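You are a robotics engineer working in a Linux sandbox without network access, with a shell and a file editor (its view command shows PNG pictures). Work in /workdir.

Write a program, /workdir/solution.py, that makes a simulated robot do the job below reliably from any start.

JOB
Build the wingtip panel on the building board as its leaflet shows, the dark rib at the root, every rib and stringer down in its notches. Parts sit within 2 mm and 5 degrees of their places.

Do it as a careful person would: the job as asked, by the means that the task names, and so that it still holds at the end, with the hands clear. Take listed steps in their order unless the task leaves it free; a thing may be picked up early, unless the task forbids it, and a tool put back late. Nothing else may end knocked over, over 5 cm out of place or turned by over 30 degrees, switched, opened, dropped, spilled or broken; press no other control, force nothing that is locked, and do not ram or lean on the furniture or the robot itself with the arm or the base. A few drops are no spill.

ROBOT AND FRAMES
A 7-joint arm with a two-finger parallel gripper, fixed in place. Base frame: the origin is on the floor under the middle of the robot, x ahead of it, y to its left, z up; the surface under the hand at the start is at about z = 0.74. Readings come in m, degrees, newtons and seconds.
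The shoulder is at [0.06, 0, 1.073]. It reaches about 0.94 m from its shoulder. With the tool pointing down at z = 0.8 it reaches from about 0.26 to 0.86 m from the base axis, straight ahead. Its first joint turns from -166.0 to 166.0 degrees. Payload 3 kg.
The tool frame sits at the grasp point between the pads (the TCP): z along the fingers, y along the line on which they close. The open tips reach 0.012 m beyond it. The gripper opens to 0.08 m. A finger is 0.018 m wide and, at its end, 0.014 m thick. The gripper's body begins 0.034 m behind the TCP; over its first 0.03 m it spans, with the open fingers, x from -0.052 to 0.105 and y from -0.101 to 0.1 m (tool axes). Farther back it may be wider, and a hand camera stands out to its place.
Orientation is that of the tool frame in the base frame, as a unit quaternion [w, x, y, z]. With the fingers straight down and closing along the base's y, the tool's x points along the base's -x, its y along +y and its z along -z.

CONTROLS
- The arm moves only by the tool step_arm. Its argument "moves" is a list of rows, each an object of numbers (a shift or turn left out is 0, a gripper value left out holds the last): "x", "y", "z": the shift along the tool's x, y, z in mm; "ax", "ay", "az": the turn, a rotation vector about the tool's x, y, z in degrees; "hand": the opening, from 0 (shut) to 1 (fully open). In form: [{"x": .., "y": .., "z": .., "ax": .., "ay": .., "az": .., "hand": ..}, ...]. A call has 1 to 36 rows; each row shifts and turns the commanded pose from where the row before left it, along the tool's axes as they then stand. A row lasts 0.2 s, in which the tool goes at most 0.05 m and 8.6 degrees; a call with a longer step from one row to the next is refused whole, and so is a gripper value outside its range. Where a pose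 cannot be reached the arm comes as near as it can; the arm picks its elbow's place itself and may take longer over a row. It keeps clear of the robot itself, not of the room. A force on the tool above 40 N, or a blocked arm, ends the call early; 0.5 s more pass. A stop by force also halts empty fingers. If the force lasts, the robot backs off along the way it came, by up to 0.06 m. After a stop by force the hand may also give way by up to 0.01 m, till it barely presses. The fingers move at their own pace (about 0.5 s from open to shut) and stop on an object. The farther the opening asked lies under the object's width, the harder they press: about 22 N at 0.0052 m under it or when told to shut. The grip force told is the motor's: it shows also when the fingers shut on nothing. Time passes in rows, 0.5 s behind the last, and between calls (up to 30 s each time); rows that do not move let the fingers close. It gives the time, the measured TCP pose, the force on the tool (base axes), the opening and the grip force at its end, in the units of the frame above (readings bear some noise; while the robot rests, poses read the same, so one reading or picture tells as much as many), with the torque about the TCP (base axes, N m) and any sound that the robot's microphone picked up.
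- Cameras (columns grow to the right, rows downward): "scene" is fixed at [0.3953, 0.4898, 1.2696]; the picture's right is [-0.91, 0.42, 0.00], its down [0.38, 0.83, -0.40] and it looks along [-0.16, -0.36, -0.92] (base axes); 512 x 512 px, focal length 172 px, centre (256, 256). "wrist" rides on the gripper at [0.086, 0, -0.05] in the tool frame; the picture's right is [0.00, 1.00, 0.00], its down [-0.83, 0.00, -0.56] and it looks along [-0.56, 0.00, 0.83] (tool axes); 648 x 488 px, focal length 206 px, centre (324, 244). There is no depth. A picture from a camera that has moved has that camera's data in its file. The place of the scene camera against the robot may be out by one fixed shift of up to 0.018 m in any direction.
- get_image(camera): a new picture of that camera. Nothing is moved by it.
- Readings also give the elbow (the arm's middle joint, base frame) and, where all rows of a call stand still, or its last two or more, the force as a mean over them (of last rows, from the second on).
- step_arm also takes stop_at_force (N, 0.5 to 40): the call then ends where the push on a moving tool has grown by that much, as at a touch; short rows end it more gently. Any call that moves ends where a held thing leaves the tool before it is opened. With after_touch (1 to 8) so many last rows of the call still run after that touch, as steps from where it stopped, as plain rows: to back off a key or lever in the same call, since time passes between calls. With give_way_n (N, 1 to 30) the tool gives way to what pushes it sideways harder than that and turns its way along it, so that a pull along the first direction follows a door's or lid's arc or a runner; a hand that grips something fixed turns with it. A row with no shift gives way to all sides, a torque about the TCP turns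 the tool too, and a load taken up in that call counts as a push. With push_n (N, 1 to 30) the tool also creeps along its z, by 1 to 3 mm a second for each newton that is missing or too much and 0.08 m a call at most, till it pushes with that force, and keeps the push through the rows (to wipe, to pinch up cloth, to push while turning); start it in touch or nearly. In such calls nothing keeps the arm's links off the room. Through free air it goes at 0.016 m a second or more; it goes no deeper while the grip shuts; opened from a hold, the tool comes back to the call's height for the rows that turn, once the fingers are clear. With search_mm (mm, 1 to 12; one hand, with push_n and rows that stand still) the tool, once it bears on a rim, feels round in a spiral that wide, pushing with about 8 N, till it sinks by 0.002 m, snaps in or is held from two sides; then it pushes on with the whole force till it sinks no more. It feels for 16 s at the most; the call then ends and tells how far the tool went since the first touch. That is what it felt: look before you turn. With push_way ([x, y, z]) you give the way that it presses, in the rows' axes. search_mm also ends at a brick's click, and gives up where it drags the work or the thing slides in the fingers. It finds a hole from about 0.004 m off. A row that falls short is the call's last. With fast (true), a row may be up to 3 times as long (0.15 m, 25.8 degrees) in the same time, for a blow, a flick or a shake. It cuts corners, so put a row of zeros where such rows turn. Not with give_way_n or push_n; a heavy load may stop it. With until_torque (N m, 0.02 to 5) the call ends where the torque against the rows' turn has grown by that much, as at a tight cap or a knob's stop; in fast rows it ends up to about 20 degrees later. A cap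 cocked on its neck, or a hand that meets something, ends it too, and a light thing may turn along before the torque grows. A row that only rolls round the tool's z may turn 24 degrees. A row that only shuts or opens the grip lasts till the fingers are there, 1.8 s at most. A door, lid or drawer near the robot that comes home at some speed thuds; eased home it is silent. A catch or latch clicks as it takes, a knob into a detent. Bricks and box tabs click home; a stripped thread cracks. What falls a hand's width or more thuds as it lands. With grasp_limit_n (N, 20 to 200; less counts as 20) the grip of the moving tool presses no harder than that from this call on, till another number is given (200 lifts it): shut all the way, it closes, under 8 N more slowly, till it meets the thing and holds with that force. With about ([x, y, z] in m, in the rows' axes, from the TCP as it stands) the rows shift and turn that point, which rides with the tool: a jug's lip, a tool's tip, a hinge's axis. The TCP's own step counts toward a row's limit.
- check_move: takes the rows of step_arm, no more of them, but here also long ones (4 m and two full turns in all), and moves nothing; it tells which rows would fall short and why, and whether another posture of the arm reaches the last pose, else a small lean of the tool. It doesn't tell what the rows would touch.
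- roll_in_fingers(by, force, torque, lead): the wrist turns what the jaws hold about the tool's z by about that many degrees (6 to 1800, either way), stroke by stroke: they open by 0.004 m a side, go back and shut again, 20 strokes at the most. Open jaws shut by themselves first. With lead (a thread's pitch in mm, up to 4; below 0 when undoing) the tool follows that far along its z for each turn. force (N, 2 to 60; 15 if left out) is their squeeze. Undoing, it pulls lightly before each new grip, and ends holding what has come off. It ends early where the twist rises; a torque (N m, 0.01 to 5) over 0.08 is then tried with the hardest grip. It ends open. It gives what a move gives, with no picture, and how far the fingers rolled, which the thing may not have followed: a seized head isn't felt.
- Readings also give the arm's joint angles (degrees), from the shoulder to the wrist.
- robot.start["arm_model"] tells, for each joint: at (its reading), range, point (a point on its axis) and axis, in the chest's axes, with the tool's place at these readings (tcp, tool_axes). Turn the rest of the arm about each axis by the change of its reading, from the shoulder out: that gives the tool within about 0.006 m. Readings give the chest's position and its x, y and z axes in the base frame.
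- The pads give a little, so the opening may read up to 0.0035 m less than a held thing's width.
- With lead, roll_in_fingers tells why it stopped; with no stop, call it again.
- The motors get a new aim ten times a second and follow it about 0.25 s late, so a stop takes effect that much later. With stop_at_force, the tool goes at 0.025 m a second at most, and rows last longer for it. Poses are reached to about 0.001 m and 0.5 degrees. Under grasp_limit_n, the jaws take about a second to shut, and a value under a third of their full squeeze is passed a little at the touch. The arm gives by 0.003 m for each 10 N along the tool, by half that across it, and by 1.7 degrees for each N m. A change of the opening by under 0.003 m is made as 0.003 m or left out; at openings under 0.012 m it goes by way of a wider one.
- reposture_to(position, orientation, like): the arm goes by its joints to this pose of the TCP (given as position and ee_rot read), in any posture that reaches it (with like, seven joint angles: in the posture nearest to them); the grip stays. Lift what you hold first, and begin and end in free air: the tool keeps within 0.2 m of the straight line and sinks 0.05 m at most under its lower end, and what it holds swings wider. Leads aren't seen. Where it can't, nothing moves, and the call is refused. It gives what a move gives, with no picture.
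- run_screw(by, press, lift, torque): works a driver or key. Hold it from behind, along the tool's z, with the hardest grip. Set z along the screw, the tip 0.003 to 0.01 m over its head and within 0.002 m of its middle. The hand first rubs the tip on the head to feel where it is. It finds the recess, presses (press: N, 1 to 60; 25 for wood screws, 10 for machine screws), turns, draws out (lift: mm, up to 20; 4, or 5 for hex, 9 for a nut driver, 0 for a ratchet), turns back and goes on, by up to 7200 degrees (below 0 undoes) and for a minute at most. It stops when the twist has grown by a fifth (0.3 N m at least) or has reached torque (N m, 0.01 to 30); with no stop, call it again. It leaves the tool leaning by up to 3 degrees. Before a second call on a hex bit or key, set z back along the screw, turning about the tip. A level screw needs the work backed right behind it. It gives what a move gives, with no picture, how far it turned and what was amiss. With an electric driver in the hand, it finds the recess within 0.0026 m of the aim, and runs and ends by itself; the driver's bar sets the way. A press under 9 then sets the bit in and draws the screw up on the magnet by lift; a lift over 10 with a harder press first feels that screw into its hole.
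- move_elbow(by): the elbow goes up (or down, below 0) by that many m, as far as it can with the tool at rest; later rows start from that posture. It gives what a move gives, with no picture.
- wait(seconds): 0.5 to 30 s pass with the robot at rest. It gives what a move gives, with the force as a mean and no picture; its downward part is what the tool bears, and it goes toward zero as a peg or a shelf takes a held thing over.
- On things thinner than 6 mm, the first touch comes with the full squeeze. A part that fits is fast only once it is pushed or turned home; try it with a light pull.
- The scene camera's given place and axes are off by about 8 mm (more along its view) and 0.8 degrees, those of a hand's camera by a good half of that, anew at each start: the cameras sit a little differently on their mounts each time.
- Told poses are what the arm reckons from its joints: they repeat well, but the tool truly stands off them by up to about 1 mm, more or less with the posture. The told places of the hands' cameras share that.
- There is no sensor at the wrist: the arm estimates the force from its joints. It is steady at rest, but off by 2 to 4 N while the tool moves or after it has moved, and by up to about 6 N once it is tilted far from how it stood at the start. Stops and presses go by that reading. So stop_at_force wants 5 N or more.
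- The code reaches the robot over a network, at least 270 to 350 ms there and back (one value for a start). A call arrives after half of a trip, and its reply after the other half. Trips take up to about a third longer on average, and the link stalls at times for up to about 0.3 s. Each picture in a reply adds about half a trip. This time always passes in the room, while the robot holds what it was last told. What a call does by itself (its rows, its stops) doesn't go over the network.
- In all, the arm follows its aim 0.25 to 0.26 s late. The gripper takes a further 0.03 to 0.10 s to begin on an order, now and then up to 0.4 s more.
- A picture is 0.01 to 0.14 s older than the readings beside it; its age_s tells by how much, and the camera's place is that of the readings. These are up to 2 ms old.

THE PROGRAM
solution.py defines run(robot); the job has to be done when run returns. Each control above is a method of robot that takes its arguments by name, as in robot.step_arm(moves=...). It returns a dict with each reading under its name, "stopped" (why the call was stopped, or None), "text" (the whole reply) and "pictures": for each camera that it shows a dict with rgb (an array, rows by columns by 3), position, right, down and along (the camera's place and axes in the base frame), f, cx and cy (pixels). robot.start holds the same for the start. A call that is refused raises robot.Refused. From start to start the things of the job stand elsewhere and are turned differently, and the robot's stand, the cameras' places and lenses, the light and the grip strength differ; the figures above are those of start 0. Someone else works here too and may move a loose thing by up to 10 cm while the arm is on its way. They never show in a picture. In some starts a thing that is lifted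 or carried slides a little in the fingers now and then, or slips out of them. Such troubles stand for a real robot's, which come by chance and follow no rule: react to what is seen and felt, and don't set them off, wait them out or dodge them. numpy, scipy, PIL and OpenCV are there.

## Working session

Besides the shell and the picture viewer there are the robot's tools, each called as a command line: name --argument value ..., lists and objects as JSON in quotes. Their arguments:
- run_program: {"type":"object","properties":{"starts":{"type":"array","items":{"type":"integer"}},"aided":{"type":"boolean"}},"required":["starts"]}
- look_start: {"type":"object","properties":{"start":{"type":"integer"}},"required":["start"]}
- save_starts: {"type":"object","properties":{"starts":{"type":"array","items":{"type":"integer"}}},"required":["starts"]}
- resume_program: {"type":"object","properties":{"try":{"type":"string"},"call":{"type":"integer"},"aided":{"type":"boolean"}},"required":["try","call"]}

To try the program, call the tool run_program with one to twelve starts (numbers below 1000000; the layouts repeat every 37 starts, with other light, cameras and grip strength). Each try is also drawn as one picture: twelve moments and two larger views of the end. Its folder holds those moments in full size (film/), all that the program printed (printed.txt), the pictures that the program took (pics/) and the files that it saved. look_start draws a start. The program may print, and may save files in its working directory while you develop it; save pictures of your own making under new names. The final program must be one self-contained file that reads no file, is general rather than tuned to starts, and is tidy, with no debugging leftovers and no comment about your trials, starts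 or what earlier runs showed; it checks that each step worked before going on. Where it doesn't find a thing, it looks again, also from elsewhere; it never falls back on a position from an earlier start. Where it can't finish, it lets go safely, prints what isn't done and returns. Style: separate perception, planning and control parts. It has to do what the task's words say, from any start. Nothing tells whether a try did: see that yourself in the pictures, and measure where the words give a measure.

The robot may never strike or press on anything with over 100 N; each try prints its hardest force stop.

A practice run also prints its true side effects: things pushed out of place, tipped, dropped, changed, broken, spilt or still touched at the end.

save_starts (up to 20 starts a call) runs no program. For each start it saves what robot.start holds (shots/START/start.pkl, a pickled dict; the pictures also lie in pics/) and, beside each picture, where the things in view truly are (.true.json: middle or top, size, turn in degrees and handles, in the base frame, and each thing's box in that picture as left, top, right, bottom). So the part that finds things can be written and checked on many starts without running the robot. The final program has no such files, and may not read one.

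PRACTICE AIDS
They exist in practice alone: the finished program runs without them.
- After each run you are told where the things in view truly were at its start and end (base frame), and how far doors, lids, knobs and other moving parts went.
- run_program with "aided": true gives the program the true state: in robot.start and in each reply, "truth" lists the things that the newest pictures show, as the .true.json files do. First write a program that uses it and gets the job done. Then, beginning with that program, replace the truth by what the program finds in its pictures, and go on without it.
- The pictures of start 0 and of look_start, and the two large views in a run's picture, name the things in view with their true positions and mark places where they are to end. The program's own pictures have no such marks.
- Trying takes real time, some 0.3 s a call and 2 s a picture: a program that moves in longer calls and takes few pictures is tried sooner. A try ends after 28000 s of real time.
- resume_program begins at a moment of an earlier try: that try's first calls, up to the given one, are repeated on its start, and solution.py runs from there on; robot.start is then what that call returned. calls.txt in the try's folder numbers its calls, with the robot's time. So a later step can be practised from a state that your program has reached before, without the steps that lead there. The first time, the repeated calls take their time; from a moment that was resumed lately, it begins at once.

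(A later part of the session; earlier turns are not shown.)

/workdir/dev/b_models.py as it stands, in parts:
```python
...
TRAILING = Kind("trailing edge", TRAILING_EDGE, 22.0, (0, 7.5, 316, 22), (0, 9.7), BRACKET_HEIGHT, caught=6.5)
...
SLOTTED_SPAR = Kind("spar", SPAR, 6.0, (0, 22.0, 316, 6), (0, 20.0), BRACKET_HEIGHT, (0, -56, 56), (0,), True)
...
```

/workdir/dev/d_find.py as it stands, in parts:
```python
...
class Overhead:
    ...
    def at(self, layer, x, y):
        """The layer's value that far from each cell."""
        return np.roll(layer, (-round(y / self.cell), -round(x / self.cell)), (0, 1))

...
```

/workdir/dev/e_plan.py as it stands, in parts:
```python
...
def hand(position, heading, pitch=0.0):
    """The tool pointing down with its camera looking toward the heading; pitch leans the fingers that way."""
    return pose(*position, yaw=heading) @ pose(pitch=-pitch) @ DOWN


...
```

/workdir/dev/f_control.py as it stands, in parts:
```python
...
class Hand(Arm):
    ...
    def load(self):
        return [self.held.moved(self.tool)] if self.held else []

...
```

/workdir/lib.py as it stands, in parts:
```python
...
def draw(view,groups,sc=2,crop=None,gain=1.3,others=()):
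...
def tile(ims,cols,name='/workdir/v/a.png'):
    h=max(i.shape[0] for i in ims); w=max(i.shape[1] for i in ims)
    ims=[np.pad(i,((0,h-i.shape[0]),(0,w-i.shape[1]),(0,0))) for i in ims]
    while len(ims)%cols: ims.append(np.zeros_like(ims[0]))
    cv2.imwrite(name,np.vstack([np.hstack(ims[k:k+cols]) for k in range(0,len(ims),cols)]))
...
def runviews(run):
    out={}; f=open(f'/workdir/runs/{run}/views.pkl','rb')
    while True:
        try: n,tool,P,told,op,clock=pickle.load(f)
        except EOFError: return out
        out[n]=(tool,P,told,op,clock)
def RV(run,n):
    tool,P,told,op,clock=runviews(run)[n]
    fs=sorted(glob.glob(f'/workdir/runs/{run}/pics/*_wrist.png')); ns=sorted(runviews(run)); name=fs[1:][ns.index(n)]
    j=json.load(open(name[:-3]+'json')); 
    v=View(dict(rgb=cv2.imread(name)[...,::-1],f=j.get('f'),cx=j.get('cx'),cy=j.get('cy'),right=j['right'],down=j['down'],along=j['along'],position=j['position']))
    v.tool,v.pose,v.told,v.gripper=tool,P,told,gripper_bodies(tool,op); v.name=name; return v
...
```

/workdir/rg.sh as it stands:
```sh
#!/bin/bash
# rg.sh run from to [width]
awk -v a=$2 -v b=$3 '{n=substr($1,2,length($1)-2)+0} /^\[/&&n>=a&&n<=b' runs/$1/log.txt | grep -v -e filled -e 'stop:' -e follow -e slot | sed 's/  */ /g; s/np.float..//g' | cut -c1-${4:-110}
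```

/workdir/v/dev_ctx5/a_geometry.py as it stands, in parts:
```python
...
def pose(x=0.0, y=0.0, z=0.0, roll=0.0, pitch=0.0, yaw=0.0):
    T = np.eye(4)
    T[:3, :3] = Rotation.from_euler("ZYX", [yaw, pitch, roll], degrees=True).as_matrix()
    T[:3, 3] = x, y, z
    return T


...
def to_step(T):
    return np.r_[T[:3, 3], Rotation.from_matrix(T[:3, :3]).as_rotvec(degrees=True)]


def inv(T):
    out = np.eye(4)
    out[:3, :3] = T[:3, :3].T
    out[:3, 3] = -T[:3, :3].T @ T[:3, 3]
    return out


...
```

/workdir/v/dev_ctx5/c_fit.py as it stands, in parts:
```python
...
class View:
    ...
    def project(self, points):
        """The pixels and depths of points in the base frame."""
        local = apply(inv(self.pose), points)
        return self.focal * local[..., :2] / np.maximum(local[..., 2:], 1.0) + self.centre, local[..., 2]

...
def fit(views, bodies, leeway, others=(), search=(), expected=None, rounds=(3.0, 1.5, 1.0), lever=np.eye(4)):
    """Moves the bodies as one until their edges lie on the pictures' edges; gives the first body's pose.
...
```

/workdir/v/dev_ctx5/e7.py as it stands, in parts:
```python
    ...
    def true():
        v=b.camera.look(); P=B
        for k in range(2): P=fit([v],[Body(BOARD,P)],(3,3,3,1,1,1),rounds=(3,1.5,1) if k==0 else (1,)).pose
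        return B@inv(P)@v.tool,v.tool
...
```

View /workdir/runs/029_start23/film.png

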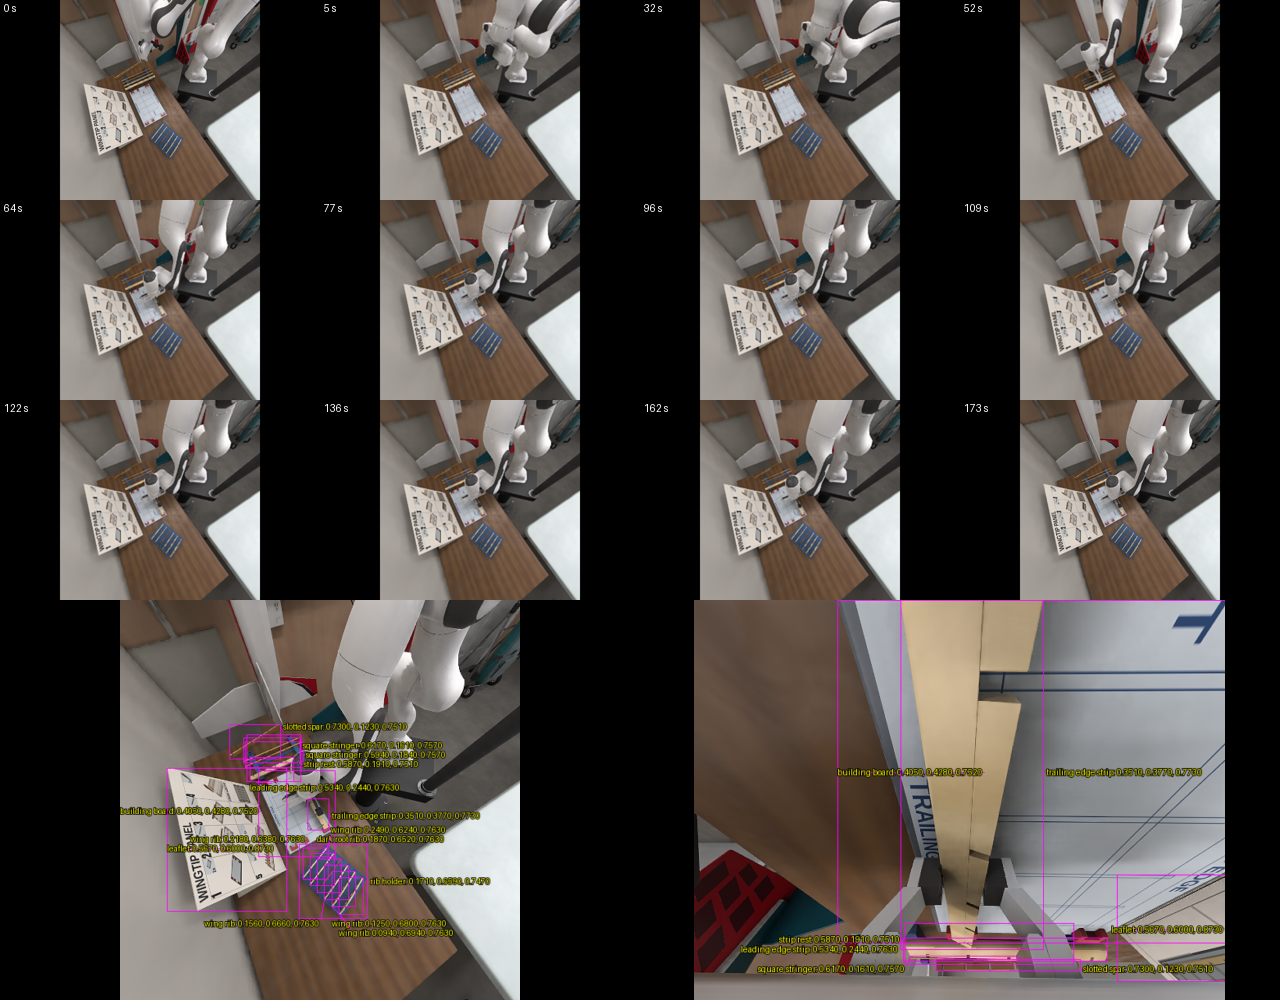

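```bash
cd /workdir; cat > t3.py <<'EOF'
from lib import *
def log(*a): pass
run='029_start23'
ims=[]
for n in (23,25,29):
    v=RV(run,n)
    T0=v.tool@inv(hand((0,0,9.7),0))
    s=fit([v],[TRAILING.at(T0)],(2,0.6,2,0.5,1,0.7),(),[((0,),(3,))],rounds=(1.5,1.0,1.0))
    print(n,to_step(inv(T0)@s.pose),s.support,s.lengthwise)
    for x in (-1.5,-1,-0.5,0,0.5,1,1.5):
        f=fit([v],[TRAILING.at(T0@pose(x))],(0.01,0.6,2,0.5,1,0.7),(),rounds=(1.5,1.0,1.0))
        print('   ',x,to_step(inv(T0)@f.pose),'%.2f %.2f'%(f.support,f.lengthwise))
    ims.append(draw(v,[TRAILING.at(s.pose)],2,(220,0,430,488),1.0))
tile(ims,3)
EOF
python3 t3.py
```

```text
23 [ 1.04 -0.02  0.6   0.17 -0.14  0.12] 0.9196469352750031 0.5552306868639104
    -1.5 [-1.5  -0.03  0.48 -0.02 -0.08  0.12] 0.80 0.07
    -1 [-1.   -0.03  0.49 -0.02 -0.08  0.12] 0.82 0.10
    -0.5 [-0.5  -0.03  0.5   0.   -0.1   0.13] 0.83 0.13
    0 [ 0.   -0.02  0.51  0.04 -0.08  0.12] 0.83 0.04
    0.5 [ 0.5   0.01  0.73  0.37 -0.19  0.13] 0.93 0.65
    1 [ 1.   -0.01  0.61  0.17 -0.15  0.12] 0.92 0.54
    1.5 [ 1.5  -0.02  0.53  0.01 -0.13  0.13] 0.90 0.40
25 [ 1.53 -0.01  0.19  0.17 -0.22  0.13] 0.8837671907735017 0.6089047481485391
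    -1.5 [-1.5  -0.02  0.05 -0.01 -0.15  0.14] 0.76 0.14
    -1 [-1.   -0.02  0.01 -0.   -0.11  0.13] 0.78 0.21
    -0.5 [-0.5  -0.02  0.01 -0.02 -0.15  0.13] 0.82 0.34
    0 [-0.   -0.02  0.01  0.   -0.08  0.14] 0.81 0.16
    0.5 [ 0.5  -0.02  0.09  0.05 -0.16  0.13] 0.83 0.27
    1 [ 1.   -0.02  0.26  0.22 -0.24  0.12] 0.85 0.47
    1.5 [ 1.5  -0.01  0.19  0.16 -0.24  0.13] 0.88 0.63
29 [ 1.8  -0.01  0.25  0.04 -0.24  0.13] 0.8694499847469791 0.45301930504337024
    -1.5 [-1.5  -0.01  0.11 -0.04 -0.16  0.14] 0.78 0.18
    -1 [-1.   -0.02  0.07 -0.03 -0.11  0.13] 0.79 0.13
    -0.5 [-0.5  -0.02  0.09 -0.02 -0.16  0.13] 0.79 0.14
    0 [ 0.   -0.01  0.14  0.01 -0.16  0.13] 0.81 0.13
    0.5 [ 0.5  -0.01  0.23  0.09 -0.21  0.14] 0.84 0.29
    1 [ 1.   -0.    0.38  0.24 -0.27  0.13] 0.85 0.41
    1.5 [ 1.5  -0.    0.3   0.13 -0.26  0.13] 0.86 0.46
```

View /workdir/v/a.png

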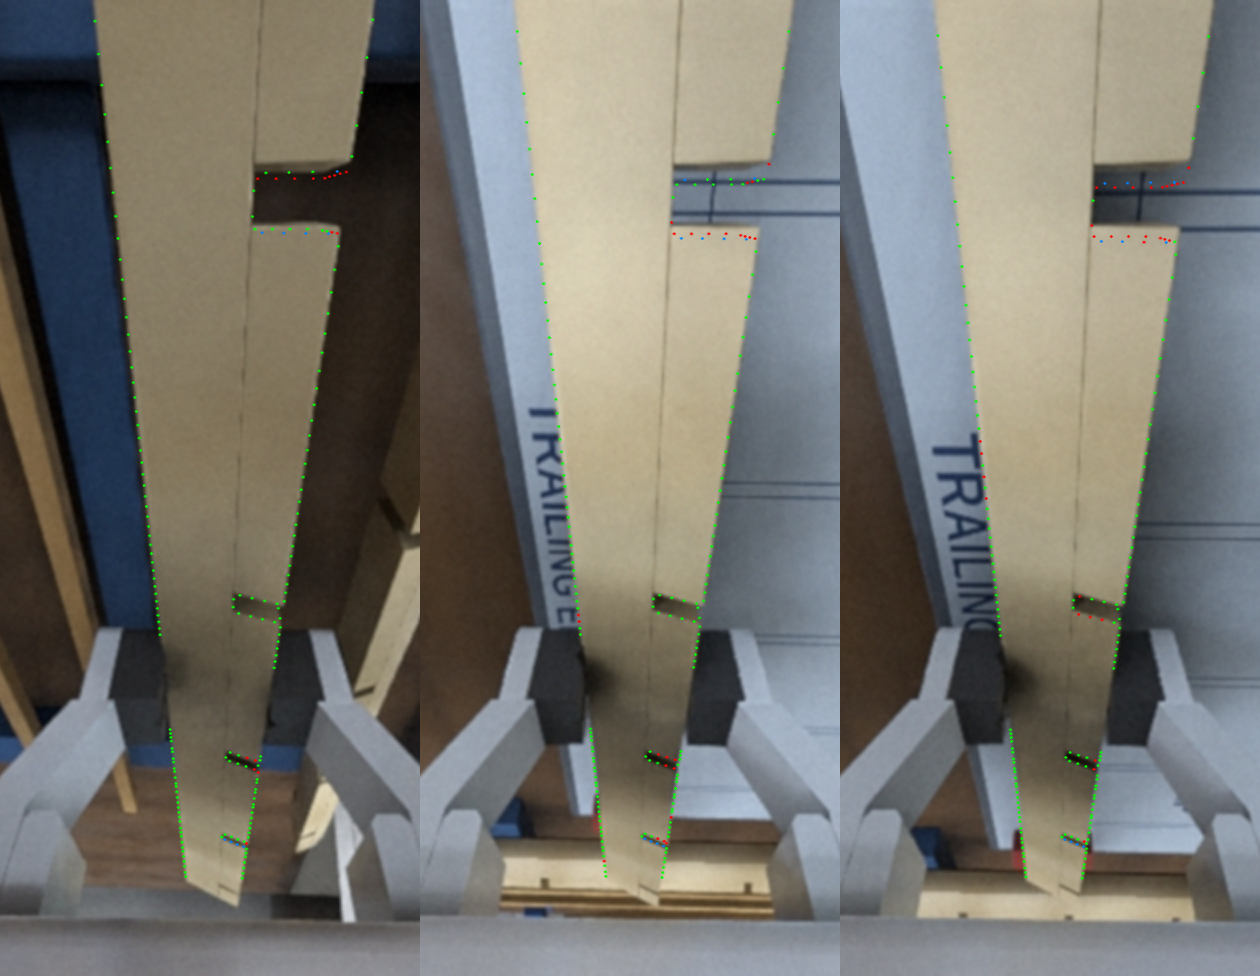

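```bash
cd /workdir; for r in 022 023 024 026 027 029; do python3 - $r <<'EOF'
import sys,glob,re
def nums(s): return [float(x) for x in re.findall(r'-?\d+\.?\d*(?:e-?\d+)?',s)]
for f in sorted(glob.glob(f'/workdir/runs/{sys.argv[1]}_*/log.txt')):
    seat='';first=False
    for l in open(f):
        b=l[l.find(']')+1:]
        if '=====' in l: seat=l.split()[2]
        if ' shut' in l: first=True
        if ' hold' in l:
            x=nums(b)
            if seat not in('rib','dark') and abs(x[0])>0.9: print(f.split('/')[-2],l.split()[0],seat,'first' if first else '',x[0],x[2],x[4],x[6:8])
            first=False
EOF
done
```

```text
022_start1 [24] trailing first 1.4 -0.11 -0.14 [0.97, 0.9]
027_start25 [24] trailing first 1.08 -0.18 -0.42 [0.96, 0.88]
027_start30 [84] spar  0.92 0.6 -0.17 [0.92, 0.85]
029_start23 [26] trailing  1.07 -0.43 -0.08 [0.89, 0.64]
029_start25 [24] trailing first 1.27 -0.69 -0.15 [0.94, 0.73]
029_start25 [80] spar  1.21 -0.74 -0.39 [0.9, 0.77]
029_start28 [88] spar  1.54 -0.82 -0.36 [0.89, 0.83]
029_start31 [30] trailing  0.95 -0.13 0.07 [0.93, 0.81]
029_start31 [295] stringer  -0.91 -5.41 -0.05 [0.93, 0.75]
```

```bash
cd /workdir; cat > t3.py <<'EOF'
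from lib import *
ims=[]
for run,n in (('029_start22',223),('029_start22',231)):
    v=RV(run,n); ims.append(draw(v,[],1,None,1.3))
ns=sorted(runviews('023_start10'))[-2:]
for n in ns:
    v=RV('023_start10',n); c=v.project(np.array([[0,0,0.]]))[0]
    ims.append(draw(v,[],1,None,1.3))
tile(ims,2)
EOF
python3 t3.py
```

```text
(no output)
```

View /workdir/v/a.png

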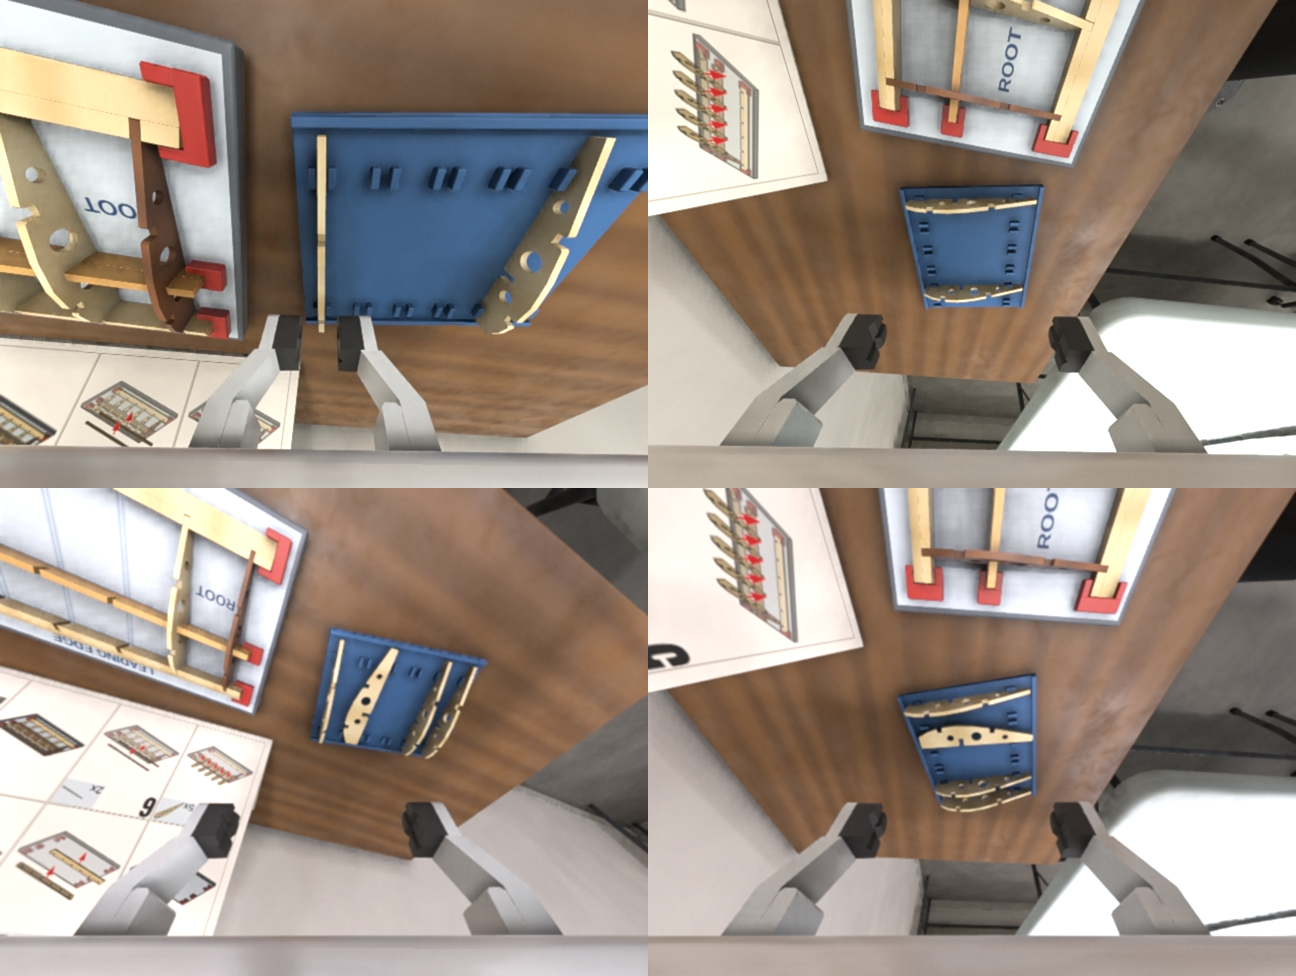

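```bash
cd /workdir; python3 - <<'EOF'
import glob,json
from collections import Counter
c=Counter()
for f in sorted(glob.glob('shots/*/pics/*scene.true.json')+glob.glob('shots/*/*.true.json')):
    t=json.load(open(f)); t=t if isinstance(t,list) else t['things']
    for x in t:
        if x.get('tilt',0)>0: c[(f.split('/')[1],x['name'],x['tilt'],x['centre'][2])]+=1
print(len(glob.glob('shots/*')),c)
EOF
grep -h "found spar" runs/029_*/log.txt | sed 's/  */ /g' | cut -c1-100 | awk '{print}' | head -30
```

```text
37 Counter({('13', 'slotted spar', 4, 0.762): 1, ('16', 'leading edge strip', 5, 0.763): 1, ('2', 'slotted spar', 10, 0.759): 1})
[17] found spar [636.05 159.5 739.31] 44.69 [-10.05 0.2 ] 0.59
[63] found spar [695.33 84.18 740.41] 53.27 [-0.45 0.11] 0.88
[17] found spar [602.29 174.49 754.83] 51.06 [-0.29 -0.02] 0.87
[17] found spar [ 722.52 -247.71 740.27] 0.31 [-9.05 -0.08] 0.50
[81] found spar [ 724.73 -362.26 741.05] 178.73 [ 0.41 -0.02] 0.86
[17] found spar [730.9 123.54 740.72] 58.65 [-1.22 -0.03] 0.84
[17] found spar [674.53 277.77 754.86] 62.00 [-0.2 -0.01] 0.90
[17] found spar [ 753.57 -300.86 756.03] 0.04 [-0.38 0.35] 0.77
[17] found spar [834.82 199. 740.76] 51.15 [-1.2 0.02] 0.85
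[21] found spar [619.39 137.15 740.86] 44.01 [ 0.35 -0.07] 0.84
[73] found spar [690.36 236.56 741.84] 33.57 [ 0.68 -0.22] 0.69
[79] found spar [690.58 236.09 742.02] 33.56 [ 0.07 -0.17] 0.65
[17] found spar [606.24 265.12 738.99] 45.33 [-7.93 -0.12] 0.51
[21] found spar [691.04 182.99 741.18] 52.98 [0.02 0.13] 0.86
[17] found spar [ 196.25 -599.22 753.55] 158.92 [0.06 0.15] 0.86
[17] found spar [796.29 235.87 739.68] 50.22 [-10.24 -0.19] 0.60
[81] found spar [839.5 152.29 741.92] 34.24 [-4.61 -0.11] 0.81
```

```bash
cd /workdir; ./rg.sh 029_start28 60 90 130 | grep -v -e INSPECT; cat > t3.py <<'EOF'
from lib import *
run='029_start28'
ns=sorted(runviews(run)); ims=[]
for n in (70,72,74,80):
    v=RV(run,n); ims.append(draw(v,[SLOTTED_SPAR.at(pose(690.4,236.3,740.5,yaw=33.57))],1,None,1.3))
tile(ims,2)
EOF
python3 t3.py
```

```text
[60] hold [ 0.04 0.05 -0.14 -0.12 -0.22 -0.03] 0.87 0.79 14.90
[60] sits (0, 0) [ 0.02 0.43 2.92 0.14 -0.14 -0.08]
[67] ===== spar at x 0, y 19 mm
[73] scan [683.31 240.64 754. ]
[73] found spar [690.36 236.56 741.84] 33.57 [ 0.68 -0.22] 0.69
[73] found stringer [616.83 301.92 754.73] 45.61 [ 0.09 -0. ] 0.80
[73] found stringer [593.42 324.94 754.96] 45.57 [ 0.09 -0.01] 0.77
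[73] grip 0.03 [ 0. 0. 20. 0. -0. 0.] [ 0. 0. 0. 0. 0. 180.]
[75] near [-0.83 0.25 0.04 0.29 -0.03 0.07] 0.87 0.27 178.55
[75] SETBACK the spar is no longer where it was seen
[75] ===== spar at x 0, y 19 mm
[79] scan [690.36 236.56 754. ]
[79] found spar [690.58 236.09 742.02] 33.56 [ 0.07 -0.17] 0.65
[79] found stringer [616.89 301.82 754.59] 45.60 [ 0.1 -0.05] 0.83
[79] found stringer [593.41 324.88 754.67] 45.57 [0.08 0.01] 0.78
[79] grip 0.03 [ 0. -0. 20. 0. -0. 0.] [ 0. 0. 0. 0. 0. 180.]
[81] near [-0.93 0.66 -0.01 0.59 0.07 0.07] 0.89 0.36 260.95
[83] down False [-0.07 0.18 0.22 0.22 -0.04 0.03] [-1.3 0.4 0.1]
[84] shut 5.40 [-1.4 0.4 0.1]
[86] slid? 0.80 0.48 0.83 0.59 [ 0.93 -0.98 0.28]
[86] hold [-0.24 0.21 -0.49 -0.29 0.13 0.38] 0.80 0.48 5.40
[88] slid? 0.86 0.55 0.89 0.83 [ 1.54 -0.82 -0.36]
[88] hold [ 1.54 0.06 -0.82 0.15 -0.36 0.18] 0.89 0.83 5.40
[88] align 0 [ 2.24 0.32 13.27 0.04 -0.46 0.01] 2.25 0.35
[90] slid? 0.85 0.70 0.87 0.67 [ 0.21 -0.09 -0.34]
[90] hold [ 0.15 -0.2 -0.05 -0.3 -0.34 -0.01] 0.85 0.70 5.40
[90] align 1 [ 0.22 0.4 -0.24 -0.29 -0.77 0. ] 0.24 0.41
```

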